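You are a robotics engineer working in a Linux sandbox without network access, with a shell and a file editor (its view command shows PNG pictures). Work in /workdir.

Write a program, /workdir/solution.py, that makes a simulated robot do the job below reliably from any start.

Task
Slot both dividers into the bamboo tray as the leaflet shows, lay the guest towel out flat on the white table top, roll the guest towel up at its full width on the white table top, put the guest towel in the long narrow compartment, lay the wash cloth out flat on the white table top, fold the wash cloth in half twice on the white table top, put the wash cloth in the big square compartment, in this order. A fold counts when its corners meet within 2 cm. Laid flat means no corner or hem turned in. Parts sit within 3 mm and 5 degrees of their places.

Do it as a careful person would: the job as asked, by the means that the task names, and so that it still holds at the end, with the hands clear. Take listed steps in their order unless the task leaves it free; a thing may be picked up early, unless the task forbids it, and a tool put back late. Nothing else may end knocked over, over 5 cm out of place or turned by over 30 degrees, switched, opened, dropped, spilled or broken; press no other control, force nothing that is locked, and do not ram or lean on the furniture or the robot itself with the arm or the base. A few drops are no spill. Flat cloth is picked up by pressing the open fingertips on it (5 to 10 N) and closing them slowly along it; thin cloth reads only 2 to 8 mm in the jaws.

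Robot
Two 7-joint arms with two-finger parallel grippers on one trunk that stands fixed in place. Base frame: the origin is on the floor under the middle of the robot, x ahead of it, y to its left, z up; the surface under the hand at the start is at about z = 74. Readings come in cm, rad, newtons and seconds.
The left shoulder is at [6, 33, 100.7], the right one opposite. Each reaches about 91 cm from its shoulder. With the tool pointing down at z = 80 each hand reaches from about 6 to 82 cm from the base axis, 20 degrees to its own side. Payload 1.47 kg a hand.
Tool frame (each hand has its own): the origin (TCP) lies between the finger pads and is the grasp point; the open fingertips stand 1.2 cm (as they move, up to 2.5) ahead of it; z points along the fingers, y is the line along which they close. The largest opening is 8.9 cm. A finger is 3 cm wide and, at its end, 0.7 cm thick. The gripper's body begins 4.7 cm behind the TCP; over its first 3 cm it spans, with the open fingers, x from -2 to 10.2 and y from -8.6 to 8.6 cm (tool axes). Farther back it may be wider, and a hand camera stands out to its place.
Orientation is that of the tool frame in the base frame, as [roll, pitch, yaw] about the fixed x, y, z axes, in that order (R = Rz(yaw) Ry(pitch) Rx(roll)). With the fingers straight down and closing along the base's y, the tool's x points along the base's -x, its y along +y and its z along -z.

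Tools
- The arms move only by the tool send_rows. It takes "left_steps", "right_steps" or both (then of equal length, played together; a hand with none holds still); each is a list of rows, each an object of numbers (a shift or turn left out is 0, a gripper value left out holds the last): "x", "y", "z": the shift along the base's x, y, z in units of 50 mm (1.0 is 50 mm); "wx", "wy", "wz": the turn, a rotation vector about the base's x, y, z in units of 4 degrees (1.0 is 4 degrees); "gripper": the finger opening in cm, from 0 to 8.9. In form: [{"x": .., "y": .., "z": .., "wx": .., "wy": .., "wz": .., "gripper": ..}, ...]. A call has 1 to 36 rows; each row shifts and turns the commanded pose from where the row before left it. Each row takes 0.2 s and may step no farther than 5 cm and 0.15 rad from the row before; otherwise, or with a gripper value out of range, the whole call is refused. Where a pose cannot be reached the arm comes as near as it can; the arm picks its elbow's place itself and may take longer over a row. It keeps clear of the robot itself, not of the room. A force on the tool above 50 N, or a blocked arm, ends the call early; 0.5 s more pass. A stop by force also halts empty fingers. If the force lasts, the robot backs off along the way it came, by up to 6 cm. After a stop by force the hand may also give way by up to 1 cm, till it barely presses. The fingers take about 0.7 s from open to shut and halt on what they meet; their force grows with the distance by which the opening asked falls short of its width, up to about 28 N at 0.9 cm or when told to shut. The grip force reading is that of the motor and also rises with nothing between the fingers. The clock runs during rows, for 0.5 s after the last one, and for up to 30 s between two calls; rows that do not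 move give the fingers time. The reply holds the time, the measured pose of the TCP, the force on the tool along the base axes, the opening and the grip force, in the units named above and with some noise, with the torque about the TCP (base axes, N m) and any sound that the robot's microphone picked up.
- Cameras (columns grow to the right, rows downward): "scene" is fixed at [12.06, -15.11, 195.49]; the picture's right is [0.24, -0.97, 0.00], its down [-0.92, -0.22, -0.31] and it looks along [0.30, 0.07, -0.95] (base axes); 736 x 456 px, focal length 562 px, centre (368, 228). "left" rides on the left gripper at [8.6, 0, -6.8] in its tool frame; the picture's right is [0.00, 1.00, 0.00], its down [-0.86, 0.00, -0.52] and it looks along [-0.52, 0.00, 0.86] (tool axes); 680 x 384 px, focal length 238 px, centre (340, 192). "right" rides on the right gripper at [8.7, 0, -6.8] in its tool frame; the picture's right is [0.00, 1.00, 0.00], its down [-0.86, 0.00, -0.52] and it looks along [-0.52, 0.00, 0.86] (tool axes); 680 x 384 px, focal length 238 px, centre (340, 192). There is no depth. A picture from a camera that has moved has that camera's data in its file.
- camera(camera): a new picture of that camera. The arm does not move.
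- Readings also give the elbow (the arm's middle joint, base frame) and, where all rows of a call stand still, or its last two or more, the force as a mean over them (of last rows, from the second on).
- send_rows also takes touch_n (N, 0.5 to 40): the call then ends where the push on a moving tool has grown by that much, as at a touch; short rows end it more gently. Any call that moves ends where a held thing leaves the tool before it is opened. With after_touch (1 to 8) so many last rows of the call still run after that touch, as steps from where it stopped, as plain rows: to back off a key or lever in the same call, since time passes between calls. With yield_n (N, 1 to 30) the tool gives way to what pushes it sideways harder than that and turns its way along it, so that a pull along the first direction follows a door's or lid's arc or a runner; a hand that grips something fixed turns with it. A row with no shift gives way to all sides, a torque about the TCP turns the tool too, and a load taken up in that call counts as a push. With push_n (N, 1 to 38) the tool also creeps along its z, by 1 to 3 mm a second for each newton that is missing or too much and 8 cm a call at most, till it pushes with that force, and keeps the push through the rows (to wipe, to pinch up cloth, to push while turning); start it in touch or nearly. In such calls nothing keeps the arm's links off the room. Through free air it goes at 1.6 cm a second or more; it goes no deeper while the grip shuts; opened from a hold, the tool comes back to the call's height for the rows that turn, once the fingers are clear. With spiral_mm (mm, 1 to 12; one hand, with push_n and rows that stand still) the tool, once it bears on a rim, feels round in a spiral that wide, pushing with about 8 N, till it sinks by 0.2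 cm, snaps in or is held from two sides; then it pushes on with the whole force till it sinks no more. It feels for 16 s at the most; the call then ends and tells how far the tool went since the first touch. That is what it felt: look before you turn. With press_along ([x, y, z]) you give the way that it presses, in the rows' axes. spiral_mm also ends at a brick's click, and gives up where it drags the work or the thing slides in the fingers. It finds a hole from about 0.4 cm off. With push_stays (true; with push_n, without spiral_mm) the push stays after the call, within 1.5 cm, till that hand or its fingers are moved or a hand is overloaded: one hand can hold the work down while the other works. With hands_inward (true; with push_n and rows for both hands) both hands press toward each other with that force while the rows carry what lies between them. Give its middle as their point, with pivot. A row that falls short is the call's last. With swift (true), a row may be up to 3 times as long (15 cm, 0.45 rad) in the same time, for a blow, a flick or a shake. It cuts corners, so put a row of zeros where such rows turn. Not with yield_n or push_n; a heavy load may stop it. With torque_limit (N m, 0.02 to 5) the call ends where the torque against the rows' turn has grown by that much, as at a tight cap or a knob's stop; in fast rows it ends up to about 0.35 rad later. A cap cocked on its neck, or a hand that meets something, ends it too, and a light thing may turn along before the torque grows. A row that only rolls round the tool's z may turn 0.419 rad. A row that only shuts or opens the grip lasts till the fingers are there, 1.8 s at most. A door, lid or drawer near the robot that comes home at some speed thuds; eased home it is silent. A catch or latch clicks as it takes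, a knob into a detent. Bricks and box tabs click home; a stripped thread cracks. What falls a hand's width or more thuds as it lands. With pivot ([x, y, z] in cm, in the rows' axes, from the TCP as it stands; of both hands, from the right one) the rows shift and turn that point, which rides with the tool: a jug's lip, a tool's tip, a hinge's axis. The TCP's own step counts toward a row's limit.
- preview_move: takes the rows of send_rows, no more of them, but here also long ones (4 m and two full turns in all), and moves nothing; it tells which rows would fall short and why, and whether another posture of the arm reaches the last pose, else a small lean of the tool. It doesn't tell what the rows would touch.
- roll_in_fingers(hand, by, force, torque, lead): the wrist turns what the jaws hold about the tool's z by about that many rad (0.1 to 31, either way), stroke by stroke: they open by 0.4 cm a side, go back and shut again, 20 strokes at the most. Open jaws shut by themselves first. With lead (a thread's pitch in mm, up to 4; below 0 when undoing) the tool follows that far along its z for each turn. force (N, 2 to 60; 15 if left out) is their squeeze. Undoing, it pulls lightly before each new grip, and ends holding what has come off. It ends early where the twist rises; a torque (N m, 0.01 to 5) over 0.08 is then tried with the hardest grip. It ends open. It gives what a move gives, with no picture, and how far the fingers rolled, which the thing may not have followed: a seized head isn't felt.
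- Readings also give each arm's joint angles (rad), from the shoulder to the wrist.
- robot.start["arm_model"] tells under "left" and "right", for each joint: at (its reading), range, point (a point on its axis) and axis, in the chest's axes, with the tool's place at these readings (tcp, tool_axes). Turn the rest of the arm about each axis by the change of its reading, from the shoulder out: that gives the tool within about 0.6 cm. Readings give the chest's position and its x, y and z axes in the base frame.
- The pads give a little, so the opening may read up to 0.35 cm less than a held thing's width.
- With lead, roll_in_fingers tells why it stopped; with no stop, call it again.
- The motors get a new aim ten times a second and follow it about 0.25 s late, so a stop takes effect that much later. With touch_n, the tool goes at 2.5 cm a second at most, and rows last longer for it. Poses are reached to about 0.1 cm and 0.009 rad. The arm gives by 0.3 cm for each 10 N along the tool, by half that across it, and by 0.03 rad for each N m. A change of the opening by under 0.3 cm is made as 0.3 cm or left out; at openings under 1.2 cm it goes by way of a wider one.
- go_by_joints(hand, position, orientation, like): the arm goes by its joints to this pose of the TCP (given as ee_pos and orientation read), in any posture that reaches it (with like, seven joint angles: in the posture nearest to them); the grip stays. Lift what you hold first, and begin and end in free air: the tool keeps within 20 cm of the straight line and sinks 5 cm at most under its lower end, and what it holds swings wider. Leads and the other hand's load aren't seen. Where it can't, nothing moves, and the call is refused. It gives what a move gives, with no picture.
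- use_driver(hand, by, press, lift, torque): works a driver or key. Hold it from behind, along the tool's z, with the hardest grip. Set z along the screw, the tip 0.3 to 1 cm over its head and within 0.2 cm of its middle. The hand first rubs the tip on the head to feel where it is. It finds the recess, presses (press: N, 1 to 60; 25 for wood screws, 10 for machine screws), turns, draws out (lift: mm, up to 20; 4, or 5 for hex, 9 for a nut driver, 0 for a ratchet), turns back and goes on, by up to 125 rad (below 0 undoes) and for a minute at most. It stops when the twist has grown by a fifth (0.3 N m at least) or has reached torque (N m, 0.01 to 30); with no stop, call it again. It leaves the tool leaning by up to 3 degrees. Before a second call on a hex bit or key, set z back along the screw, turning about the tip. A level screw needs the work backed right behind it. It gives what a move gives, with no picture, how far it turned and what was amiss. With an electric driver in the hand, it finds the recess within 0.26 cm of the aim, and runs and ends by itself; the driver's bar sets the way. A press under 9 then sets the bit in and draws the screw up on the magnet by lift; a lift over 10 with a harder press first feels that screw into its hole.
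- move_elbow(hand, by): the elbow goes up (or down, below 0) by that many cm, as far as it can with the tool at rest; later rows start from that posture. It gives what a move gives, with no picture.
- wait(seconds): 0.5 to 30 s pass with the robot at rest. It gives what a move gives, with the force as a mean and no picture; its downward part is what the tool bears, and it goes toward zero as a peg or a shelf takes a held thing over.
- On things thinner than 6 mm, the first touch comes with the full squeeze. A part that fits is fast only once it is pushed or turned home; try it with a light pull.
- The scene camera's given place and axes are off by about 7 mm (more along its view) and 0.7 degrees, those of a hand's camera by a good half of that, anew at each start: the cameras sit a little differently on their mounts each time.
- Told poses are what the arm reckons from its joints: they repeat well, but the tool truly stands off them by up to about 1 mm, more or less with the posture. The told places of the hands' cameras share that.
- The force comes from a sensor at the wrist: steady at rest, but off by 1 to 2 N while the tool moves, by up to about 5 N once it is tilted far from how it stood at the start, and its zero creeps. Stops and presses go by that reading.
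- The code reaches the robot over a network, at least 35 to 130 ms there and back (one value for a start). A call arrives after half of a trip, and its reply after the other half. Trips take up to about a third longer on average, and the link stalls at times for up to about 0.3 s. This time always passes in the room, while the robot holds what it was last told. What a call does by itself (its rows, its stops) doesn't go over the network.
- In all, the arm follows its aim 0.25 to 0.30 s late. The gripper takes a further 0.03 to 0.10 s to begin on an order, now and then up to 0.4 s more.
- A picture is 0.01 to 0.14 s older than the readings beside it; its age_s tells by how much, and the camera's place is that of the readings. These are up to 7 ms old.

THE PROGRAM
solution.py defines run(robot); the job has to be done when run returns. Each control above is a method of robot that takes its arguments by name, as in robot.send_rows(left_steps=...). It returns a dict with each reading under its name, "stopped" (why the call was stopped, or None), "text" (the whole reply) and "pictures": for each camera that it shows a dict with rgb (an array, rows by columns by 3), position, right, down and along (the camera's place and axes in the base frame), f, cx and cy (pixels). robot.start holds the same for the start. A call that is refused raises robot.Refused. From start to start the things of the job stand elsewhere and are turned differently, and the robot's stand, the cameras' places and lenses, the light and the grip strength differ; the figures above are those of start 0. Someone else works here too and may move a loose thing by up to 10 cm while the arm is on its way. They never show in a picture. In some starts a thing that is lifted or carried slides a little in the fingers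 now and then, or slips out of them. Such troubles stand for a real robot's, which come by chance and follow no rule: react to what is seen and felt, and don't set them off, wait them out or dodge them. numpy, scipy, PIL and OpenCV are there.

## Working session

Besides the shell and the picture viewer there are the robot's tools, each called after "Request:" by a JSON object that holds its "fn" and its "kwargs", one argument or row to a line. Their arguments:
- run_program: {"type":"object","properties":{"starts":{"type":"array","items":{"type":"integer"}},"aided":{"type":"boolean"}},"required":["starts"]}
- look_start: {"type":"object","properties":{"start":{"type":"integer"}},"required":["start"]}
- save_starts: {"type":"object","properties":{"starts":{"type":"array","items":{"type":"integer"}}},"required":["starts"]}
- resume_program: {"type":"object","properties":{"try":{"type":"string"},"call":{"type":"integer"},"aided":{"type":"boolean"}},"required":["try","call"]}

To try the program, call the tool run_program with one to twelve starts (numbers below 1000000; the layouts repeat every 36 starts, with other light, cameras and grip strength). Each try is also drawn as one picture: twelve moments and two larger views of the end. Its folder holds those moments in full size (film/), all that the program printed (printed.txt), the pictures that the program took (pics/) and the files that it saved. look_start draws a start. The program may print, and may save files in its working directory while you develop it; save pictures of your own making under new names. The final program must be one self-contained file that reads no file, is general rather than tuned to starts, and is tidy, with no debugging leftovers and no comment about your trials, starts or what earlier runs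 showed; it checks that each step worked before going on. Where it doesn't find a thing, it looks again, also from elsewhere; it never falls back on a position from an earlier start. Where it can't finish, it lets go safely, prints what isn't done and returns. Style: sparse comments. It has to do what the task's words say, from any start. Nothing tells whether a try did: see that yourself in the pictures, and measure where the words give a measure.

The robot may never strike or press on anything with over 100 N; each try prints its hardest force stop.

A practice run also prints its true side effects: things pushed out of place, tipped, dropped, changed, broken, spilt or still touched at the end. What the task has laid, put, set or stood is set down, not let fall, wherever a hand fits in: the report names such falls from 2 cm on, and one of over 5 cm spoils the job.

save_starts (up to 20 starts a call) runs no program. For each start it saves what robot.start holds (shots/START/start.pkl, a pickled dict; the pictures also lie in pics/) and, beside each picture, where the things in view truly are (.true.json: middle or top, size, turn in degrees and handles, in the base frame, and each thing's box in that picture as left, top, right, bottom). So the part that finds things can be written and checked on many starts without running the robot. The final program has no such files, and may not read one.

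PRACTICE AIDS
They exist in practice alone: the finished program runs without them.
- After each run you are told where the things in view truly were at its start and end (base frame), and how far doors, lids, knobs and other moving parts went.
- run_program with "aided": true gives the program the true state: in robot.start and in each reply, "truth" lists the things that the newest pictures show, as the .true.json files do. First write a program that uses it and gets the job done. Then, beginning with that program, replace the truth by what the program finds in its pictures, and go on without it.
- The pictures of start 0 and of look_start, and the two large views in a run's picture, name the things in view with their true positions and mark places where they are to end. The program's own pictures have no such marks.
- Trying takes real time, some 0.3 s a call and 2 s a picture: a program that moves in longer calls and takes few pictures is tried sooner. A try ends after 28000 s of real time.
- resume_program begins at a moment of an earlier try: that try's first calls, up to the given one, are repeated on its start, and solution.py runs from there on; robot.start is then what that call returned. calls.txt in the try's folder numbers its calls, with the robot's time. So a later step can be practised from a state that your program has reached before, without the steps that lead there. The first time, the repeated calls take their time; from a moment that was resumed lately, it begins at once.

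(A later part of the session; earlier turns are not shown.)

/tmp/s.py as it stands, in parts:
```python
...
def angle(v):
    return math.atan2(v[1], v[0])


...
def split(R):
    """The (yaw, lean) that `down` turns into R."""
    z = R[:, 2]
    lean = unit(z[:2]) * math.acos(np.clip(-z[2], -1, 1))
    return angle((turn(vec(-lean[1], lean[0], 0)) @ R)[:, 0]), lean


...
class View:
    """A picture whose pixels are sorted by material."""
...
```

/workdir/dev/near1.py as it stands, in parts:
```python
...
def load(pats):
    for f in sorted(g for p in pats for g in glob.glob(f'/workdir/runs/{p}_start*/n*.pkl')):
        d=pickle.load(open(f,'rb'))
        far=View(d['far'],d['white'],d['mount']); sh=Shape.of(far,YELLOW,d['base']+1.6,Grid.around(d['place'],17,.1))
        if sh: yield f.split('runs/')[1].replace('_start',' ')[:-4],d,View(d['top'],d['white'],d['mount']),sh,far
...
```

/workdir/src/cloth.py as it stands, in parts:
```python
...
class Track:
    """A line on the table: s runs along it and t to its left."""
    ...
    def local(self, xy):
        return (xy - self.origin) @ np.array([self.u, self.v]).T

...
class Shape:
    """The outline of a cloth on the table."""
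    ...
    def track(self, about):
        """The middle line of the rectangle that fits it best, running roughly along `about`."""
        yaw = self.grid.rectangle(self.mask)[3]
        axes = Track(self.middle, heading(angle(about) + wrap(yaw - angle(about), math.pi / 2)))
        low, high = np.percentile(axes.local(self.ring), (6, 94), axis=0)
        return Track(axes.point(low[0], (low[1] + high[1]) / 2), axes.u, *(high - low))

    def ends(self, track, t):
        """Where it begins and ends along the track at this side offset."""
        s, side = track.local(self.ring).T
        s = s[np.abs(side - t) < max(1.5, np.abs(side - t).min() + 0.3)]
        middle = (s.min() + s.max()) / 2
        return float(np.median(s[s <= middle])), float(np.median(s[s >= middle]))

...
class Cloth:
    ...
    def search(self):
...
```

Request:
{"fn": "run_program", "kwargs": {
  "starts": [1380,1381,1382,1383,1384,1385,1386,1387,1388,1389,1390,1391],
  "aided": true
}}

```text
start 1380: the program ran to its end; ended at 649 s after 280 calls; force stops 0; side effects: none; picture: runs/078_start1380/film.png
truly, at the start (base frame, cm): bamboo tray middle [50.0, -46.8, 76.2], turned 5.0 degrees; long divider middle [61.3, -9.8, 76.9], turned -74.0 degrees; short divider middle [56.9, -11.1, 76.9], turned -74.0 degrees; guest towel middle [43.6, 32.7, 76.2], its own corners [[32.5, 28.4, 74.4], [44.0, 22.9, 77.3], [57.7, 23.8, 74.4], [35.3, 35.2, 79.1]], 28% lying open; white table top top [64.0, -5.0, 74.0], turned -90.0 degrees; wash cloth middle [72.4, 24.6, 76.1], its own corners [[81.7, 14.8, 74.3], [74.0, 26.9, 74.3], [71.8, 35.1, 74.8], [65.6, 18.2, 74.8]], 30% lying open; big square compartment top [55.5, -52.9, 74.6], turned 5.0 degrees; divider rack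 middle [59.5, -11.1, 74.9], turned -74.0 degrees; leaflet middle [83.9, -50.8, 87.3], turned -93.0 degrees
truly, at the end (base frame, cm): bamboo tray middle [50.0, -46.8, 76.2], turned 5.0 degrees; long divider middle [61.5, -10.7, 76.9], turned -72.0 degrees; short divider middle [57.0, -11.5, 76.9], turned -73.0 degrees; guest towel middle [79.3, 53.4, 75.7], its own corners [[68.0, 41.9, 74.6], [78.3, 43.5, 76.3], [92.6, 45.8, 74.6], [70.3, 56.2, 77.1]], 34% lying open; white table top top [64.0, -5.0, 74.0], turned -90.0 degrees; long narrow compartment top [40.0, -47.6, 74.6], turned 5.0 degrees; wash cloth middle [51.6, 24.3, 74.8], its own corners [[33.0, 25.5, 74.8], [52.7, 8.9, 74.6], [66.7, 17.5, 74.3], [56.5, 31.1, 74.3]], 71% lying open; big square compartment top [55.5, -52.9, 74.6], turned 5.0 degrees; divider rack middle [59.6, -11.5, 74.9], turned -73.0 degrees

start 1381: the program ran to its end; ended at 657 s after 272 calls; force stops 0; side effects: none; picture: runs/078_start1381/film.png
truly, at the start (base frame, cm): bamboo tray middle [44.6, -59.5, 76.2], turned 160.0 degrees; long divider middle [55.1, -18.5, 76.9], turned -93.0 degrees; short divider middle [50.5, -18.3, 76.9], turned -93.0 degrees; guest towel middle [37.4, 25.0, 76.1], its own corners [[26.5, 23.3, 74.5], [39.3, 16.1, 74.3], [47.4, 12.3, 74.8], [28.9, 29.3, 79.8]], 29% lying open; white table top top [59.0, -15.0, 74.0], turned -90.0 degrees; long narrow compartment top [54.0, -63.0, 74.6], turned 160.0 degrees; wash cloth middle [64.8, 16.9, 75.9], its own corners [[71.9, 5.9, 74.3], [66.9, 18.5, 74.3], [64.8, 28.1, 74.3], [54.8, 10.6, 74.8]], 33% lying open; big square compartment top [42.1, -51.7, 74.6], turned 160.0 degrees; divider rack middle [52.9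, -19.2, 74.9], turned -93.0 degrees
truly, at the end (base frame, cm): bamboo tray middle [44.6, -59.5, 76.2], turned 160.0 degrees; long divider middle [55.1, -18.5, 76.9], turned -93.0 degrees; short divider middle [50.5, -18.3, 76.9], turned -93.0 degrees; guest towel middle [72.9, 48.0, 75.3], its own corners [[56.7, 42.3, 74.7], [74.4, 36.0, 74.7], [84.9, 37.0, 74.9], [65.5, 50.3, 77.7]], 41% lying open; white table top top [59.0, -15.0, 74.0], turned -90.0 degrees; long narrow compartment top [54.0, -63.0, 74.6], turned 160.0 degrees; wash cloth middle [45.7, 14.8, 74.7], its own corners [[49.9, 28.7, 75.2], [51.2, 29.3, 75.4], [53.6, 1.8, 74.6], [53.3, 1.8, 75.1]], 53% lying open; big square compartment top [42.1, -51.6, 74.6], turned 160.0 degrees; divider rack middle [52.9, -19.2, 74.9], turned -93.0 degrees

start 1382: the program ran to its end; ended at 724 s after 322 calls; force stops 0; side effects: none; picture: runs/078_start1382/film.png
truly, at the start (base frame, cm): bamboo tray middle [46.4, -46.8, 76.2], turned -172.0 degrees; long divider middle [66.9, -12.0, 76.9], turned -91.0 degrees; short divider middle [62.3, -11.9, 76.9], turned -91.0 degrees; guest towel middle [36.8, 25.7, 76.2], its own corners [[25.5, 22.2, 74.5], [38.1, 15.3, 77.4], [49.0, 15.5, 74.7], [27.8, 28.0, 78.1]], 29% lying open; white table top top [59.0, -10.0, 74.0], turned -90.0 degrees; long narrow compartment top [56.4, -45.4, 74.6], turned -172.0 degrees; wash cloth middle [68.9, 21.9, 76.0], its own corners [[77.9, 12.2, 74.3], [71.0, 23.8, 74.3], [68.9, 32.3, 74.9], [62.0, 15.9, 74.7]], 31% lying open; big square compartment top [40.5, -41.1, 74.6], turned -172.0 degrees; divider rack middle [64.8, -12.7, 74.9], turned -91.0 degrees
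truly, at the end (base frame, cm): bamboo tray middle [46.4, -46.8, 76.2], turned -172.0 degrees; long divider middle [66.9, -12.0, 76.9], turned -91.0 degrees; short divider middle [62.3, -11.9, 76.9], turned -91.0 degrees; guest towel middle [74.1, 52.1, 75.6], its own corners [[64.6, 40.5, 74.5], [78.6, 42.1, 77.3], [85.6, 43.9, 74.7], [65.2, 52.2, 77.3]], 34% lying open; white table top top [59.0, -10.0, 74.0], turned -90.0 degrees; long narrow compartment top [56.4, -45.4, 74.6], turned -172.0 degrees; wash cloth middle [46.2, -47.0, 76.2], its own corners [[53.4, -51.5, 74.9], [53.9, -51.7, 75.7], [52.6, -53.0, 76.0], [52.4, -51.5, 77.1]], 24% lying open; big square compartment top [40.5, -41.1, 74.6], turned -172.0 degrees; leaflet middle [78.7, -50.9, 87.3], turned -92.0 degrees

start 1383: the program ran to its end; ended at 493 s after 219 calls; force stops 0; side effects: none; picture: runs/078_start1383/film.png
truly, at the start (base frame, cm): bamboo tray middle [49.8, -34.6, 76.2], turned -9.0 degrees; long divider middle [75.4, -0.2, 76.9], turned -80.0 degrees; short divider middle [70.9, -0.9, 76.9], turned -80.0 degrees; guest towel middle [42.2, 45.4, 76.2], its own corners [[31.0, 41.8, 74.4], [45.3, 35.6, 76.8], [54.6, 35.0, 74.6], [33.8, 48.6, 78.9]], 29% lying open; white table top top [64.0, 5.0, 74.0], turned -90.0 degrees; long narrow compartment top [39.9, -33.1, 74.6], turned -9.0 degrees; wash cloth middle [74.1, 36.8, 76.0], its own corners [[76.8, 23.7, 74.3], [76.8, 37.3, 74.3], [79.1, 45.8, 74.5], [62.2, 35.3, 74.8]], 32% lying open; big square compartment top [53.8, -41.8, 74.6], turned -9.0 degrees; divider rack middle [73.4, -1.3, 74.9], turned -80.0 degrees
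truly, at the end (base frame, cm): bamboo tray middle [49.8, -34.6, 76.2], turned -9.0 degrees; long divider middle [75.4, -0.2, 76.9], turned -80.0 degrees; short divider middle [70.9, -0.9, 76.9], turned -80.0 degrees; guest towel middle [79.9, 63.3, 75.6], its own corners [[65.8, 53.8, 74.5], [82.7, 54.2, 77.4], [92.0, 53.6, 74.6], [71.1, 66.8, 77.0]], 36% lying open; white table top top [64.0, 5.0, 74.0], turned -90.0 degrees; long narrow compartment top [39.9, -33.1, 74.6], turned -9.0 degrees; wash cloth middle [49.5, -34.8, 76.3], its own corners [[53.4, -42.5, 75.9], [54.2, -42.2, 76.2], [54.3, -41.2, 76.8], [53.1, -41.8, 75.2]], 23% lying open; big square compartment top [53.8, -41.8, 74.6], turned -9.0 degrees; leaflet middle [81.5, -41.1, 87.3], turned -86.0 degrees

start 1384: the program ran to its end; ended at 752 s after 335 calls; force stops 0; side effects: none; picture: runs/078_start1384/film.png
truly, at the start (base frame, cm): bamboo tray middle [42.2, -54.4, 76.2], turned 0.0 degrees; long divider middle [54.1, -16.9, 76.9], turned -101.0 degrees; short divider middle [49.6, -16.0, 76.9], turned -101.0 degrees; guest towel middle [38.3, 23.4, 76.1], its own corners [[27.1, 19.6, 74.4], [41.3, 13.3, 76.9], [51.3, 13.6, 74.6], [30.1, 26.5, 78.9]], 29% lying open; white table top top [59.0, -15.0, 74.0], turned -90.0 degrees; long narrow compartment top [32.2, -54.4, 74.6], turned 0.0 degrees; wash cloth middle [68.8, 13.2, 75.9], its own corners [[73.5, 1.1, 74.3], [71.2, 14.1, 74.3], [71.8, 24.3, 74.3], [57.5, 9.3, 74.8]], 34% lying open; big square compartment top [47.3, -60.9, 74.6], turned 0.0 degrees; divider rack middle [51.9, -17.2, 74.9], turned -101.0 degrees
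truly, at the end (base frame, cm): bamboo tray middle [42.2, -54.4, 76.2], turned 0.0 degrees; long divider middle [54.1, -16.9, 76.9], turned -101.0 degrees; short divider middle [49.6, -16.0, 76.9], turned -101.0 degrees; guest towel middle [74.0, 46.9, 75.7], its own corners [[62.8, 36.4, 74.5], [78.9, 37.2, 77.0], [86.5, 37.9, 74.6], [65.7, 48.2, 79.0]], 34% lying open; white table top top [59.0, -15.0, 74.0], turned -90.0 degrees; wash cloth middle [42.4, -54.6, 76.1], its own corners [[48.3, -61.0, 76.0], [49.8, -57.6, 76.3], [49.2, -60.3, 74.9], [49.7, -59.7, 75.2]], 25% lying open; big square compartment top [47.3, -60.9, 74.6], turned 0.0 degrees; leaflet middle [79.2, -59.8, 87.3], turned -95.0 degrees

start 1385: the program ran to its end; ended at 665 s after 266 calls; force stops 0; side effects: none; picture: runs/078_start1385/film.png
truly, at the start (base frame, cm): bamboo tray middle [45.7, -37.9, 76.2], turned -6.0 degrees; long divider middle [79.9, -5.0, 76.5], turned 83.0 degrees; short divider middle [57.4, -3.4, 76.9], turned -76.0 degrees; guest towel middle [37.4, 35.3, 76.1], its own corners [[27.1, 29.7, 74.4], [41.8, 25.9, 77.0], [50.4, 27.1, 74.9], [29.8, 38.8, 76.8]], 29% lying open; white table top top [59.0, 0.0, 74.0], turned -90.0 degrees; long narrow compartment top [35.7, -36.8, 74.6], turned -6.0 degrees; wash cloth middle [64.2, 30.9, 76.1], its own corners [[71.9, 19.9, 74.3], [66.1, 32.9, 74.3], [64.2, 41.6, 74.8], [56.6, 25.8, 74.8]], 29% lying open; big square compartment top [50.1, -44.9, 74.6], turned -6.0 degrees; divider rack middle [60.0, -3.5, 74.9], turned -76.0 degrees
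truly, at the end (base frame, cm): bamboo tray middle [45.7, -37.9, 76.2], turned -6.0 degrees; long divider middle [79.9, -5.0, 76.5], turned 83.0 degrees; short divider middle [57.8, -1.8, 76.9], turned -76.0 degrees; guest towel middle [76.6, 63.4, 75.4], its own corners [[56.9, 66.4, 74.4], [76.7, 51.9, 77.7], [90.1, 53.5, 74.7], [70.1, 67.2, 77.7]], 42% lying open; white table top top [59.0, 0.0, 74.0], turned -90.0 degrees; long narrow compartment top [35.7, -36.8, 74.6], turned -6.0 degrees; wash cloth middle [47.5, 27.1, 74.4], its own corners [[34.9, 41.7, 75.0], [35.4, 14.9, 74.9], [58.4, 11.7, 74.3], [62.2, 38.9, 74.3]], 95% lying open; big square compartment top [50.0, -44.9, 74.6], turned -6.0 degrees; divider rack middle [60.4, -2.1, 74.9], turned -76.0 degrees

start 1386: the program ran to its end; ended at 649 s after 262 calls; force stops 0; side effects: none; picture: runs/078_start1386/film.png
truly, at the start (base frame, cm): bamboo tray middle [61.1, -45.3, 76.2], turned -6.0 degrees; long divider middle [73.3, -8.7, 76.9], turned -76.0 degrees; short divider middle [68.8, -9.8, 76.9], turned -76.0 degrees; guest towel middle [51.8, 32.5, 76.1], its own corners [[40.5, 29.1, 74.5], [50.9, 22.5, 76.7], [64.0, 22.5, 74.8], [43.1, 34.7, 78.0]], 29% lying open; white table top top [74.0, -5.0, 74.0], turned -90.0 degrees; long narrow compartment top [51.1, -44.2, 74.6], turned -6.0 degrees; wash cloth middle [83.3, 23.8, 76.0], its own corners [[86.3, 10.5, 74.3], [86.1, 24.5, 74.2], [88.7, 33.0, 74.4], [72.3, 22.2, 74.8]], 33% lying open; big square compartment top [65.4, -52.3, 74.6], turned -6.0 degrees; divider rack middle [71.4, -9.9, 74.9], turned -76.0 degrees
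truly, at the end (base frame, cm): bamboo tray middle [61.1, -45.3, 76.2], turned -6.0 degrees; long divider middle [73.3, -8.7, 76.9], turned -76.0 degrees; short divider middle [68.8, -9.8, 76.9], turned -76.0 degrees; guest towel middle [80.1, 55.4, 75.6], its own corners [[70.5, 43.5, 74.6], [83.1, 45.9, 77.5], [93.3, 47.7, 74.7], [70.7, 56.4, 76.8]], 34% lying open; white table top top [74.0, -5.0, 74.0], turned -90.0 degrees; long narrow compartment top [51.1, -44.2, 74.6], turned -6.0 degrees; wash cloth middle [53.6, 28.9, 75.4], its own corners [[53.2, 42.5, 75.9], [39.6, 23.9, 76.4], [58.2, 40.1, 76.2], [54.2, 17.6, 74.4]], 35% lying open; big square compartment top [65.4, -52.3, 74.6], turned -6.0 degrees

start 1387: the program ran to its end; ended at 636 s after 280 calls; force stops 0; side effects: none; picture: runs/078_start1387/film.png
truly, at the start (base frame, cm): bamboo tray middle [45.8, -53.0, 76.2], turned -4.0 degrees; long divider middle [67.1, -22.0, 76.9], turned -97.0 degrees; short divider middle [62.5, -21.4, 76.9], turned -97.0 degrees; guest towel middle [36.2, 20.9, 76.1], its own corners [[25.5, 16.3, 74.5], [40.0, 11.2, 76.9], [49.0, 11.9, 74.7], [27.7, 23.6, 78.4]], 29% lying open; white table top top [59.0, -15.0, 74.0], turned -90.0 degrees; long narrow compartment top [35.8, -52.3, 74.6], turned -4.0 degrees; wash cloth middle [64.7, 12.8, 76.0], its own corners [[72.7, 2.0, 74.3], [67.0, 14.9, 74.2], [65.6, 23.3, 74.6], [55.3, 7.7, 74.8]], 30% lying open; big square compartment top [50.4, -59.9, 74.6], turned -4.0 degrees; divider rack middle [64.9, -22.5, 74.9], turned -97.0 degrees
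truly, at the end (base frame, cm): bamboo tray middle [45.8, -53.0, 76.2], turned -4.0 degrees; long divider middle [67.1, -22.0, 76.9], turned -97.0 degrees; short divider middle [62.5, -21.4, 76.9], turned -97.0 degrees; guest towel middle [73.2, 44.4, 75.8], its own corners [[67.1, 30.8, 74.6], [80.6, 36.8, 77.0], [86.8, 38.9, 74.8], [64.2, 44.3, 78.1]], 34% lying open; white table top top [59.0, -15.0, 74.0], turned -90.0 degrees; long narrow compartment top [35.8, -52.3, 74.6], turned -4.0 degrees; wash cloth middle [45.8, -53.2, 76.6], its own corners [[50.1, -60.9, 76.6], [49.7, -60.6, 75.9], [49.4, -60.2, 75.2], [50.6, -59.4, 76.7]], 22% lying open; big square compartment top [50.4, -59.9, 74.6], turned -4.0 degrees; leaflet middle [81.5, -55.1, 87.3], turned -91.0 degrees

start 1388: the program ran to its end; ended at 649 s after 266 calls; force stops 0; side effects: none; picture: runs/078_start1388/film.png
truly, at the start (base frame, cm): bamboo tray middle [46.5, -47.4, 76.2], turned -90.0 degrees; long divider middle [59.9, -8.9, 76.9], turned -100.0 degrees; short divider middle [55.3, -8.1, 76.9], turned -100.0 degrees; guest towel middle [38.5, 25.1, 76.1], its own corners [[27.2, 20.9, 74.5], [42.8, 17.4, 76.2], [52.5, 15.8, 74.6], [30.2, 28.2, 78.7]], 29% lying open; white table top top [59.0, -10.0, 74.0], turned -90.0 degrees; long narrow compartment top [46.5, -37.3, 74.6], turned -90.0 degrees; wash cloth middle [65.6, 24.9, 76.0], its own corners [[76.1, 16.9, 74.3], [67.1, 27.5, 74.2], [62.8, 35.9, 74.3], [58.8, 15.4, 74.8]], 33% lying open; big square compartment top [39.9, -52.4, 74.6], turned -90.0 degrees; divider rack middle [57.7, -9.3, 74.9], turned -100.0 degrees; leaflet middle [77.4, -55.7, 87.3], turned -89.0 degrees
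truly, at the end (base frame, cm): bamboo tray middle [46.5, -47.4, 76.2], turned -90.0 degrees; long divider middle [59.9, -8.9, 76.9], turned -100.0 degrees; short divider middle [55.3, -8.1, 76.9], turned -100.0 degrees; guest towel middle [73.1, 50.5, 75.9], its own corners [[68.6, 37.1, 74.6], [80.6, 45.5, 77.7], [84.2, 42.6, 74.3], [64.0, 51.0, 78.0]], 30% lying open; white table top top [59.0, -10.0, 74.0], turned -90.0 degrees; long narrow compartment top [46.5, -37.3, 74.6], turned -90.0 degrees; wash cloth middle [49.5, 23.5, 74.3], its own corners [[63.0, 37.3, 74.3], [62.3, 9.9, 75.8], [36.7, 9.9, 74.3], [35.8, 36.6, 74.3]], 97% lying open; big square compartment top [39.9, -52.4, 74.6], turned -90.0 degrees; divider rack middle [57.7, -9.3, 74.9], turned -100.0 degrees

start 1389: the program ran to its end; ended at 657 s after 271 calls; force stops 0; side effects: none; picture: runs/078_start1389/film.png
truly, at the start (base frame, cm): bamboo tray middle [46.9, -47.9, 76.2], turned 91.0 degrees; long divider middle [59.3, -9.1, 76.9], turned -108.0 degrees; short divider middle [54.9, -7.7, 76.9], turned -108.0 degrees; guest towel middle [38.5, 21.6, 76.2], its own corners [[27.6, 17.3, 74.4], [39.5, 13.7, 74.9], [51.4, 11.8, 74.4], [30.0, 24.5, 78.9]], 27% lying open; white table top top [59.0, -10.0, 74.0], turned -90.0 degrees; long narrow compartment top [47.1, -58.0, 74.6], turned 91.0 degrees; wash cloth middle [65.8, 18.5, 76.1], its own corners [[73.5, 7.5, 74.3], [67.7, 20.5, 74.3], [65.9, 29.0, 74.9], [58.3, 13.2, 74.8]], 29% lying open; big square compartment top [53.4, -42.8, 74.6], turned 91.0 degrees; divider rack middle [57.1, -9.2, 74.9], turned -108.0 degrees; leaflet middle [78.4, -55.2, 87.3], turned -82.0 degrees
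truly, at the end (base frame, cm): bamboo tray middle [46.9, -47.9, 76.2], turned 91.0 degrees; long divider middle [59.3, -9.1, 76.9], turned -108.0 degrees; short divider middle [54.9, -7.7, 76.9], turned -108.0 degrees; guest towel middle [71.9, 50.6, 75.9], its own corners [[59.9, 40.8, 74.6], [77.7, 42.1, 76.8], [79.7, 39.9, 74.7], [64.0, 55.0, 78.4]], 32% lying open; white table top top [59.0, -10.0, 74.0], turned -90.0 degrees; long narrow compartment top [47.1, -58.0, 74.6], turned 91.0 degrees; wash cloth middle [49.4, 22.8, 74.3], its own corners [[35.8, 36.0, 75.3], [36.3, 9.5, 74.3], [63.2, 9.4, 74.5], [62.3, 37.1, 74.3]], 100% lying open; big square compartment top [53.4, -42.8, 74.6], turned 91.0 degrees; divider rack middle [57.1, -9.2, 74.9], turned -108.0 degrees

start 1390: the program ran to its end; ended at 697 s after 310 calls; force stops 0; side effects: none; picture: runs/078_start1390/film.png
truly, at the start (base frame, cm): bamboo tray middle [51.4, -50.9, 76.2], turned 3.0 degrees; long divider middle [77.6, -14.1, 76.5], turned 86.0 degrees; short divider middle [61.6, -17.9, 76.9], turned -112.0 degrees; guest towel middle [43.4, 24.2, 76.2], its own corners [[32.5, 20.1, 74.5], [42.8, 14.6, 76.3], [56.6, 14.9, 74.5], [34.7, 26.4, 79.3]], 28% lying open; white table top top [64.0, -15.0, 74.0], turned -90.0 degrees; long narrow compartment top [41.3, -51.4, 74.6], turned 3.0 degrees; wash cloth middle [71.6, 15.8, 75.9], its own corners [[78.6, 4.6, 74.3], [73.8, 17.3, 74.3], [71.9, 26.9, 74.3], [61.3, 10.7, 74.8]], 32% lying open; big square compartment top [56.8, -57.1, 74.6], turned 3.0 degrees; divider rack middle [63.7, -19.5, 74.9], turned -112.0 degrees
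truly, at the end (base frame, cm): bamboo tray middle [51.4, -50.9, 76.2], turned 3.0 degrees; long divider middle [77.6, -14.3, 76.5], turned 86.0 degrees; short divider middle [61.6, -17.9, 76.9], turned -112.0 degrees; guest towel middle [77.8, 46.8, 75.8], its own corners [[70.3, 33.7, 74.6], [79.3, 37.8, 76.6], [92.7, 43.1, 74.6], [70.3, 45.0, 79.6]], 33% lying open; white table top top [64.0, -15.0, 74.0], turned -90.0 degrees; long narrow compartment top [41.3, -51.4, 74.6], turned 3.0 degrees; wash cloth middle [51.9, -51.1, 76.2], its own corners [[56.9, -58.6, 75.3], [57.2, -57.9, 74.9], [57.5, -56.8, 76.7], [57.5, -58.0, 76.2]], 24% lying open; big square compartment top [56.8, -57.1, 74.6], turned 3.0 degrees; leaflet middle [81.6, -57.6, 87.3], turned -95.0 degrees; divider rack middle [63.7, -19.5, 74.9], turned -112.0 degrees

start 1391: the program ran to its end; ended at 750 s after 328 calls; force stops 0; side effects: none; picture: runs/078_start1391/film.png
truly, at the start (base frame, cm): bamboo tray middle [52.6, -50.1, 76.2], turned -82.0 degrees; long divider middle [60.9, -4.1, 76.9], turned -77.0 degrees; short divider middle [56.4, -5.1, 76.9], turned -77.0 degrees; guest towel middle [45.6, 36.1, 76.2], its own corners [[34.5, 32.1, 74.4], [48.2, 26.7, 77.2], [57.9, 26.0, 74.9], [37.0, 38.7, 78.6]], 29% lying open; white table top top [64.0, 0.0, 74.0], turned -90.0 degrees; long narrow compartment top [51.2, -40.1, 74.6], turned -82.0 degrees; wash cloth middle [71.8, 27.1, 75.9], its own corners [[77.2, 15.3, 74.3], [74.1, 28.7, 74.2], [73.8, 38.1, 74.3], [60.7, 22.5, 74.8]], 33% lying open; big square compartment top [46.8, -56.0, 74.6], turned -82.0 degrees; divider rack middle [59.0, -5.3, 74.9], turned -77.0 degrees
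truly, at the end (base frame, cm): bamboo tray middle [52.6, -50.1, 76.2], turned -82.0 degrees; long divider middle [60.9, -4.1, 76.9], turned -77.0 degrees; short divider middle [56.4, -5.1, 76.9], turned -77.0 degrees; guest towel middle [78.9, 58.0, 75.7], its own corners [[69.6, 47.8, 74.6], [80.1, 48.5, 77.4], [91.0, 49.6, 74.7], [70.0, 62.3, 76.9]], 33% lying open; white table top top [64.0, 0.0, 74.0], turned -90.0 degrees; long narrow compartment top [51.2, -40.1, 74.6], turned -82.0 degrees; wash cloth middle [52.4, -50.3, 76.4], its own corners [[58.2, -54.9, 76.6], [59.2, -56.2, 75.8], [58.5, -56.6, 75.4], [58.5, -55.7, 74.9]], 23% lying open; big square compartment top [46.8, -56.0, 74.6], turned -82.0 degrees; leaflet middle [86.3, -43.8, 87.3], turned -90.0 degrees
```

```bash
cd /workdir; grep -H "FOLD1" runs/078*/log.txt | sed 's/runs.078_start//; s/.log.txt:\[[^]]*\]//' ; grep -H "TIDY" runs/078*/log.txt | sed 's/runs.078_start//; s/.log.txt:\[[^]]*\]//'; grep -H "STOWED" runs/078*/log.txt | sed 's/runs.078_start//; s/.log.txt:\[[^]]*\]//' | sort -k3,4 | cut -c1-140; grep -H -E "EXC|LOST|STOP" runs/078*/log.txt | cut -c1-200
```

```text
1380 FOLD1 True 13.8x28.4 gap1.0 [ 0.4 -1.5] [-0.3 -1.5]
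1381 FOLD1 True 13.7x28.5 gap0.8 [ 0.7 -1.7] [-0.1 -1.2]
1382 FOLD1 True 13.9x28.1 gap0.9 [ 0.2 -0.8] [-0.2 -0.7]
1382 FOLD1 True 13.6x28.2 gap0.7 [ 0.1 -0.9] [-0.1 -0.5]
1383 FOLD1 True 14.1x28.0 gap0.9 [ 0.4 -1. ] [ 0.3 -0.7]
1384 FOLD1 True 13.8x28.2 gap0.8 [ 0.6 -1.3] [-0.3 -0.7]
1384 FOLD1 True 13.6x28.1 gap0.6 [-0.6 -1. ] [-0.7 -0.5]
1385 FOLD1 True 13.8x28.1 gap0.9 [ 0.4 -1. ] [-0.4 -1. ]
1386 FOLD1 True 13.6x28.0 gap0.7 [ 0.  -0.3] [-0.6 -0.6]
1387 FOLD1 True 14.0x27.7 gap0.8 [-1.6 -1.6] [-0.2  0. ]
1387 FOLD1 True 13.6x28.1 gap0.6 [ 0.4 -1.7] [-0.1 -0.3]
1388 FOLD1 True 13.8x28.0 gap0.9 [ 0.2 -1.4] [-0.5 -1.2]
1389 FOLD1 True 13.5x28.0 gap0.7 [ 0.5 -1.9] [-0.5 -1.1]
1390 FOLD1 True 14.0x28.7 gap1.4 [ 1.1 -1.9] [-0.3 -1.7]
1390 FOLD1 True 13.7x28.2 gap0.7 [ 0.2 -1.4] [-0.1 -1. ]
1391 FOLD1 True 13.7x27.9 gap0.6 [-0.2 -0.6] [-0.1 -0.4]
1391 FOLD1 True 13.6x28.0 gap0.8 [ 0.  -0.7] [-0.2 -0.7]
1380 TIDY True [ 14.4  13.6 192.7   0.3] max 1.6 s[1.6 0.1 0.  0.9] t[0.  0.2 0.4 1.3]
1381 TIDY True [ 14.3  13.7 192.8   0.2] max 1.7 s[1.4 0.2 0.  0.8] t[0.  0.1 0.3 1.6]
1382 TIDY True [ 14.   14.4 200.4   0. ] max 1.7 s[1.  0.3 0.  1.7] t[0.3 0.3 0.2 0. ]
1382 TIDY True [ 14.4  13.9 196.6   0. ] max 1.3 s[0.9 0.4 0.  1.3] t[0.  0.  0.1 0.1]
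1383 TIDY True [ 13.9  13.9 193.7   0. ] max 1.7 s[1.4 0.6 0.  1.7] t[0.3 0.  0.  0.1]
1384 TIDY True [ 14.1  14.2 197.8   0. ] max 1.3 s[0.8 0.1 0.  1.3] t[0.  0.2 0.  0.1]
1384 TIDY True [ 14.5  14.6 205.    0.1] max 2.3 s[0.5 0.  0.  2. ] t[0.6 1.3 1.1 0. ]
1385 TIDY True [ 14.1  14.4 199.2   0. ] max 1.7 s[1.3 0.3 0.  1.7] t[0.2 0.6 0.2 0. ]
1386 TIDY True [ 14.3  13.8 195.2   0. ] max 1.4 s[0.8 0.1 0.  1.4] t[0.  0.3 0.1 0. ]
1387 TIDY True [ 13.9  14.8 201.4   0. ] max 2.9 s[0.  0.  0.1 1.2] t[1.6 1.9 2.7 0. ]
1387 TIDY True [ 14.1  14.8 205.5   0. ] max 1.8 s[0.3 0.  0.2 1.2] t[1.2 1.3 0.5 0. ]
1388 TIDY True [ 14.1  14.3 199.5   0. ] max 1.8 s[1.2 0.  0.4 1.7] t[0.2 0.6 0.4 0. ]
1389 TIDY True [ 13.8  14.2 194.9   0. ] max 1.2 s[1.  0.  0.6 1. ] t[0.  0.6 0.1 0.3]
1390 TIDY True [ 14.2  13.9 195.7   0. ] max 2.3 s[1.9 0.3 0.  0. ] t[0.  0.3 0.2 1.3]
1390 TIDY True [ 14.2  14.3 199.2   0. ] max 1.8 s[1.6 0.5 0.  1.8] t[0.1 0.3 0.4 0. ]
1391 TIDY True [ 14.5  14.8 205.5   0. ] max 2.3 s[0.5 0.  0.  2. ] t[0.8 1.  1.1 0. ]
1391 TIDY True [ 14.4  13.8 194.1   0. ] max 1.8 s[0.9 0.2 0.  1.8] t[0.  0.3 0.4 0.7]
1382 STOWED K 0 True 1.7>2.1 w 1.8 14.2x13.5 top 4.1 ds [-0.2 -0.5  0.5  0.2] dt [ 0.3  0.3 -0.3  0.1] img 2
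1384 STOWED K 0 True 2.3>2.8 w 2.35 14.6x14.1 top 3.9 ds [-0.2  0.2 -0.2  0.2] dt [ 0.5 -0.6  0.6  0.2] img 5
1385 STOWED K 0 True 1.7>1.6 w 1.87 13.9x13.3 top 4.6 ds [-0.1 -0.1  0.1 -0.1] dt [ 0.8  0.1 -0.1 -0. ] img 2
1387 STOWED K 0 True 1.8>1.5 w 2.08 14.3x13.6 top 3.5 ds [ 0.3  0.2 -0.2  0.3] dt [ 0.5 -0.   0.   0.6] img 4
1388 STOWED K 0 True 1.8>2.0 w 2.08 14.0x14.0 top 3.1 ds [-0.3 -0.3  0.3 -0. ] dt [ 0.6  0.1 -0.1  0.2] img 2
1390 STOWED K 0 True 1.8>1.8 w 2.04 14.1x13.7 top 3.7 ds [-0.8 -0.5  0.5 -0. ] dt [ 0.5  0.2 -0.2  0.1] img 5
1391 STOWED K 0 True 2.3>2.9 w 2.16 14.4x13.7 top 3.6 ds [ 0.2  0.4 -0.4  0. ] dt [-0.1 -0.7  0.7  0. ] img 2
1381 STOWED K 1 True 1.7>4.1 w 2.22 14.3x12.6 top 5.1 ds [ 0.9 -0.1  0.1  0.1] dt [ 2.5  0.2 -0.2 -0.1] img 3
1384 STOWED K 1 True 1.1>1.5 w 2.48 14.1x13.4 top 4.4 ds [ 0.1 -0.2  0.2 -0. ] dt [ 1.   0.2 -0.2 -0.1] img 3
1390 STOWED K 1 True 2.2>1.7 w 2.08 14.3x13.4 top 4.3 ds [-0.2 -0.2  0.2  0.8] dt [ 0.3  0.3 -0.3 -0.6] img 3
1380 STOWED L 0 True 1.6>1.6 w 2.05 14.3x13.2 top 4.1 ds [-0.6 -0.5  0.5 -0.1] dt [ 0.6  0.6 -0.6  0.2] img 2
1382 STOWED L 0 True 1.3>1.7 w 2.12 14.7x13.4 top 3.9 ds [-0.1  0.3 -0.3  0.1] dt [-0.  -0.5  0.5  0.2] img 5
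1383 STOWED L 0 True 1.7>1.6 w 2.23 14.1x13.0 top 4.0 ds [-0.3 -0.3  0.3  0.2] dt [ 0.6  0.2 -0.2 -0.2] img 2
1386 STOWED L 0 True 1.4>1.6 w 2.26 14.4x13.5 top 3.5 ds [-0.1  0.1 -0.1  0.1] dt [ 0.6 -0.   0.  -0. ] img 2
1389 STOWED L 0 True 1.2>2.1 w 1.95 14.0x14.1 top 3.4 ds [ 0.3 -0.3  0.3  0.4] dt [-0.4  0.1 -0.1  0.2] img 2
1391 STOWED L 0 True 1.8>1.9 w 2.11 14.3x13.3 top 4.4 ds [ 0.1 -0.1  0.1  0. ] dt [ 0.   0.2 -0.2  0.2] img 5
1382 STOWED L 1 True 2.1>2.3 w 2.3 13.9x13.5 top 3.6 ds [-0.2  0.1 -0.1  0.3] dt [-0.1 -0.1  0.1 -0.2] img 3
1384 STOWED L 1 True 2.8>3.7 w 2.24 14.5x13.4 top 3.7 ds [-0.3  0.3 -0.3  0.4] dt [-0.2 -0.3  0.3 -0.2] img 6
1385 STOWED L 1 True 1.6>2.3 w 2.22 14.3x13.0 top 5.1 ds [ 0.1 -0.1  0.1  0.2] dt [ 0.8  0.1 -0.1 -0.4] img 3
1387 STOWED L 1 False 1.5>1.6 w 2.2 14.8x12.1 top 4.8 ds [-0.  0. -0.  0.] dt [-0.2 -0.2  0.2 -0.1] img 5
1388 STOWED L 1 True 2.0>2.3 w 2.08 14.2x13.7 top 4.1 ds [-0.2  0.  -0.   0.3] dt [-0.3  0.  -0.  -0.1] img 3
1390 STOWED L 1 True 1.8>1.9 w 2.32 14.0x13.2 top 4.9 ds [-0.2 -0.1  0.1 -0. ] dt [-0.3  0.1 -0.1 -0. ] img 6
1391 STOWED L 1 False 2.9>4.1 w 2.23 14.8x11.9 top 4.8 ds [-0.4  0.3 -0.3  1. ] dt [ 0.1 -0.2  0.2  0.1] img 3
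1381 STOWED M 0 True 1.7>1.7 w 1.91 14.2x13.3 top 4.6 ds [-0.4 -0.2  0.2  0.1] dt [ 1.1  0.2 -0.2  0. ] img 2
1384 STOWED M 0 True 1.3>1.1 w 2.11 13.9x14.0 top 3.1 ds [ 0.2 -0.2  0.2 -0.3] dt [ 0.1  0.1 -0.1  0. ] img 2
1387 STOWED M 0 True 2.9>3.9 w 1.84 14.3x13.4 top 4.5 ds [-0.4  0.  -0.   0.7] dt [-0.7 -0.2  0.2 -0.5] img 2
1390 STOWED M 0 True 2.3>2.2 w 2.0 14.5x13.5 top 3.9 ds [-0.1 -0.2  0.2 -0.1] dt [ 0.3  0.2 -0.2  0.3] img 2
1380 STOWED M 1 True 1.6>1.8 w 2.16 14.5x12.7 top 4.4 ds [ 0.3  0.  -0.   0.1] dt [-0.2 -0.2  0.2  0.4] img 3
1382 STOWED M 1 True 1.7>1.8 w 2.38 14.5x13.3 top 4.4 ds [ 0.2  0.1 -0.1 -0.2] dt [-0.2 -0.2  0.2  0.4] img 6
1383 STOWED M 1 False 1.6>1.6 w 2.52 13.8x12.9 top 5.1 ds [-0.4 -0.2  0.2 -0.4] dt [-0.2  0.2 -0.2 -0.3] img 3
1386 STOWED M 1 True 1.6>2.6 w 2.18 14.3x13.3 top 3.7 ds [-0.1  0.1 -0.1  0.8] dt [ 0.1 -0.   0.  -0.2] img 3
1389 STOWED M 1 True 2.1>1.7 w 2.23 14.0x13.8 top 3.6 ds [-0.4 -0.   0.  -0.1] dt [ 1.4 -0.1  0.1 -0.2] img 3
1391 STOWED M 1 False 1.9>1.7 w 2.23 14.3x12.7 top 5.5 ds [-0.1 -0.1  0.1 -0.1] dt [ 0.5  0.2 -0.2 -0.2] img 6
runs/078_start1385/log.txt:[232 567s] LOST wash cloth ('left', 'right') [0.08, 0.43]
runs/078_start1386/log.txt:[88 195s] LOST wash cloth ('left', 'right') [0.63, 0.0]
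runs/078_start1386/log.txt:[258 633s] LOST wash cloth ('left', 'right') [0.52, 0.04]
runs/078_start1391/log.txt:[74 153s] LOST wash cloth ('left', 'right') [0.65, 0.04]
```

```bash
cd /workdir; cat > dev/sk.py <<'E'
import sys; sys.path[:0]=['/workdir/src','/workdir/dev']
from wash import *
import glob,re,pickle
np.set_printoptions(precision=2,suppress=True,linewidth=200)
R=[]
for d in sorted(g for r in sys.argv[1:] for g in glob.glob(f'/workdir/runs/{r}_start*')):
    looks=[]
    for l in open(d+'/log.txt'):
        m=re.search(r'\] look (\d+) w',l)
        if m: looks.append(int(m[1]))
        if 'FOLD1' in l:
            e=[float(x) for x in re.findall(r'-?\d+\.\d*',l.split('gap')[1])[1:]]
            if len(e)<4 or abs(e[0])>3: continue
            p=pickle.load(open(f'{d}/v{looks[-2]:02d}.pkl','rb')); v=View(p['pic'],p['white']['right'],np.zeros(6)); sh=Shape.of(v,YELLOW); tr=sh.track(AHEAD)
            k=tr.local(np.array(p['true']['own_corners'])[:,:2]); i=np.argsort(k[:,0]); n=k[sorted(i[:2],key=lambda j:-k[j,1])]; f=k[sorted(i[2:],key=lambda j:-k[j,1])]
            ac=Track(tr.origin,tr.v); en=sh.ends(ac,-2.5); ef=sh.ends(ac,2.5-tr.length)
            row=[-e[1],-e[3],e[0],e[2],k[:,1].mean(),n[1,1]-en[0],n[0,1]-en[1],f[1,1]-ef[0],f[0,1]-ef[1],en[1]-en[0],ef[1]-ef[0],en[0]-ef[0],en[1]-ef[1],math.degrees(angle(tr.u)),tr.origin[0],tr.origin[1],k[:,0].mean()-tr.length/2]
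            R.append(row); print(d[-4:],np.array(row))
R=np.array(R); names='dyL dyR dxL dxR ey enr enl efr efl wn wf shR shL ang x y ex'.split()
for j in range(4): print(names[j],'mean %.2f sd %.2f'%(R[:,j].mean(),R[:,j].std()),{n:round(float(np.corrcoef(R[:,j],R[:,i])[0,1]),2) for i,n in enumerate(names)})
print(R.std(0))
E
python3 dev/sk.py 077 078
```

```text
1356 [ 1.2   0.7   0.4  -0.2   0.1   0.14 -0.38  0.33  0.15 27.63 27.39 -0.41 -0.17  1.07 40.85 25.87 -0.  ]
1357 [-0.2   0.7  -0.8   0.2  -0.08 -0.01  0.06  0.36 -0.76 27.75 27.54 -0.16  0.05 -1.76 38.67 18.31  0.21]
1358 [ 1.4   1.    1.4  -0.2   0.29  0.29  0.12  0.1   0.31 27.38 27.61  0.46  0.24 -2.2  38.26 32.53 -0.26]
1358 [ 1.5   1.    0.5   0.1   0.1   0.31 -0.08  0.09 -0.1  27.29 27.59  0.28 -0.03  0.   38.5  32.83 -0.18]
1359 [ 0.8   1.1   0.6   0.1  -0.21 -0.07  0.01  0.63 -0.88 27.62 26.81 -0.04  0.78  0.56 40.17 29.52  0.13]
1360 [ 1.2   1.1  -0.4   0.1  -0.34 -0.26 -0.34  0.09 -0.42 27.4  26.82  0.04  0.62 -1.08 38.7   6.29 -0.07]
1360 [ 1.4   1.1   0.3  -0.2  -0.25 -0.13 -0.54 -0.15 -0.31 27.71 27.67  0.18  0.22  0.86 37.71  5.44 -0.17]
1361 [ 0.6   0.7   0.    0.1  -0.    0.21 -0.2   0.42 -0.28 27.33 27.83 -0.09 -0.58  2.35 37.35 16.36 -0.34]
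1362 [ 1.8   1.6   1.7   0.6  -0.08  0.02 -0.4  -0.05 -0.06 27.12 27.79  0.27 -0.4   4.4  36.6  35.06 -0.03]
1363 [ 1.2   0.5   0.5   0.4   0.14  0.16  0.16  0.05  0.14 27.39 27.31  0.01  0.09 -1.03 41.39 20.11 -0.13]
1364 [ 1.9   1.3   0.4  -0.9   0.21  0.33 -0.12  0.29 -0.1  27.06 27.81  0.74 -0.    1.47 36.11 27.09 -0.16]
1364 [ 1.4   0.8   0.7  -0.3   0.15  0.17 -0.02  0.33  0.09 27.8  27.64 -0.17 -0.01 -0.48 38.46 27.57  0.05]
1365 [ 0.9   0.7  -0.2  -0.2  -0.15 -0.02 -0.21  0.22 -0.46 27.69 27.38 -0.2   0.11 -0.53 38.21 20.53  0.24]
1365 [ 0.9   0.5   0.7  -0.5  -0.24  0.18 -0.25 -0.28 -0.78 27.65 27.82  0.24  0.07 -2.56 36.36 22.02 -0.21]
1366 [ 1.3   0.8   0.2  -0.2  -0.1  -0.06 -0.31  0.18 -0.06 27.31 27.88  0.43 -0.13 -2.25 35.96 20.41  0.05]
1367 [ 1.8   1.2   1.   -0.5  -0.19 -0.19 -0.47 -0.13  0.02 27.39 27.46 -0.02 -0.09  1.53 36.25 29.4  -0.19]
1367 [ 0.3   0.9   0.    0.   -0.25 -0.35 -0.22  0.59 -0.42 27.68 26.92 -0.17  0.59  1.26 38.45 29.02  0.03]
1380 [ 1.5   1.5   0.4  -0.3   0.16  0.3  -0.11  0.2   0.07 27.25 27.75  0.47 -0.03  2.73 35.85 21.93  0.01]
1381 [ 1.7   1.2   0.7  -0.1  -0.01  0.23 -0.15  0.45  0.09 26.88 27.87  0.13 -0.86  1.89 36.01 17.86 -0.18]
1382 [ 0.8   0.7   0.2  -0.2  -0.13  0.1  -0.29 -0.1  -0.2  27.69 27.8  -0.2  -0.31  0.   36.77 21.98 -0.11]
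1382 [ 0.9   0.5   0.1  -0.1  -0.07  0.2  -0.14 -0.04 -0.3  27.24 27.77  0.26 -0.26  0.   37.25 21.62 -0.27]
1383 [ 1.    0.7   0.4   0.3   0.16  0.27 -0.22  0.56 -0.25 27.49 27.81  0.18 -0.14  1.47 36.46 32.8  -0.25]
1384 [ 1.3   0.7   0.6  -0.3   0.07  0.32 -0.47  0.15 -0.13 27.29 27.8   0.19 -0.33  1.17 36.46 15.66 -0.18]
1384 [ 1.    0.5  -0.6  -0.7   0.05  0.15 -0.12  0.05 -0.22 27.67 27.76  0.4   0.31 -1.25 39.76 16.33  0.07]
1385 [ 1.    1.    0.4  -0.4  -0.22 -0.38 -0.21  0.3   0.05 27.67 26.6  -0.32  0.75  5.87 39.22 27.36  0.15]
1386 [  0.3    0.6    0.    -0.6   -0.13   0.03   0.13   0.04  -0.68  27.82  26.78  -0.42   0.63 -11.41  43.4   31.23   0.21]
1387 [ 1.6  -0.   -1.6  -0.2   0.28  0.19  0.31  0.07 -0.09 27.   27.79  0.81  0.03  7.13 33.49 10.88  0.08]
1387 [ 1.7   0.3   0.4  -0.1  -0.18  0.63 -0.35 -0.21 -0.24 27.19 27.75  0.05 -0.52 -1.33 36.31 11.92  0.01]
1388 [ 1.4   1.2   0.2  -0.5  -0.14 -0.32 -0.37 -0.   -0.27 26.86 27.87  1.02  0.    0.   37.   23.49 -0.1 ]
1389 [ 1.9   1.1   0.5  -0.5   0.05 -0.1  -0.16  0.11  0.16 27.06 27.64  0.46 -0.12  4.57 36.31 22.54 -0.1 ]
1390 [ 1.9   1.7   1.1  -0.3   0.01  0.24 -0.3   0.2   0.1  27.24 27.8   0.36 -0.2   0.   35.37 20.39 -0.13]
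1390 [ 1.4   1.    0.2  -0.1   0.19  0.1  -0.2   0.55  0.16 27.6  27.39 -0.25 -0.04  0.   38.37 19.63  0.09]
1391 [ 0.6   0.4  -0.2  -0.1   0.29  0.66  0.26 -0.01 -0.12 27.6  27.06 -0.4   0.14 -3.09 40.37 29.84  0.1 ]
1391 [ 0.7   0.7   0.   -0.2  -0.14 -0.25  0.14  0.01  0.12 27.51 26.99 -0.07  0.46 -0.9  40.66 29.15 -0.1 ]
dyL mean 1.18 sd 0.50 {'dyL': 1.0, 'dyR': 0.45, 'dxL': 0.47, 'dxR': -0.19, 'ey': 0.27, 'enr': 0.19, 'enl': -0.34, 'efr': -0.21, 'efl': 0.61, 'wn': -0.67, 'wf': 0.46, 'shR': 0.56, 'shL': -0.42, 'ang': 0.45, 'x': -0.57, 'y': -0.1, 'ex': -0.35}
dyR mean 0.87 sd 0.37 {'dyL': 0.45, 'dyR': 1.0, 'dxL': 0.62, 'dxR': -0.02, 'ey': -0.13, 'enr': -0.29, 'enl': -0.42, 'efr': 0.2, 'efl': 0.24, 'wn': -0.28, 'wf': 0.05, 'shR': 0.23, 'shL': -0.04, 'ang': 0.23, 'x': -0.21, 'y': 0.23, 'ex': -0.17}
dxL mean 0.29 sd 0.60 {'dyL': 0.47, 'dyR': 0.62, 'dxL': 1.0, 'dxR': 0.09, 'ey': -0.02, 'enr': 0.08, 'enl': -0.39, 'efr': -0.07, 'efl': 0.34, 'wn': -0.16, 'wf': 0.16, 'shR': 0.02, 'shL': -0.25, 'ang': 0.03, 'x': -0.08, 'y': 0.48, 'ex': -0.42}
dxR mean -0.18 sd 0.31 {'dyL': -0.19, 'dyR': -0.02, 'dxL': 0.09, 'dxR': 1.0, 'ey': -0.03, 'enr': 0.05, 'enl': 0.06, 'efr': 0.23, 'efl': -0.06, 'wn': 0.01, 'wf': -0.08, 'shR': -0.26, 'shL': -0.15, 'ang': 0.15, 'x': 0.08, 'y': 0.05, 'ex': -0.06}
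[0.5  0.37 0.6  0.31 0.17 0.25 0.21 0.23 0.29 0.27 0.37 0.35 0.37 3.06 2.01 7.39 0.15]
```

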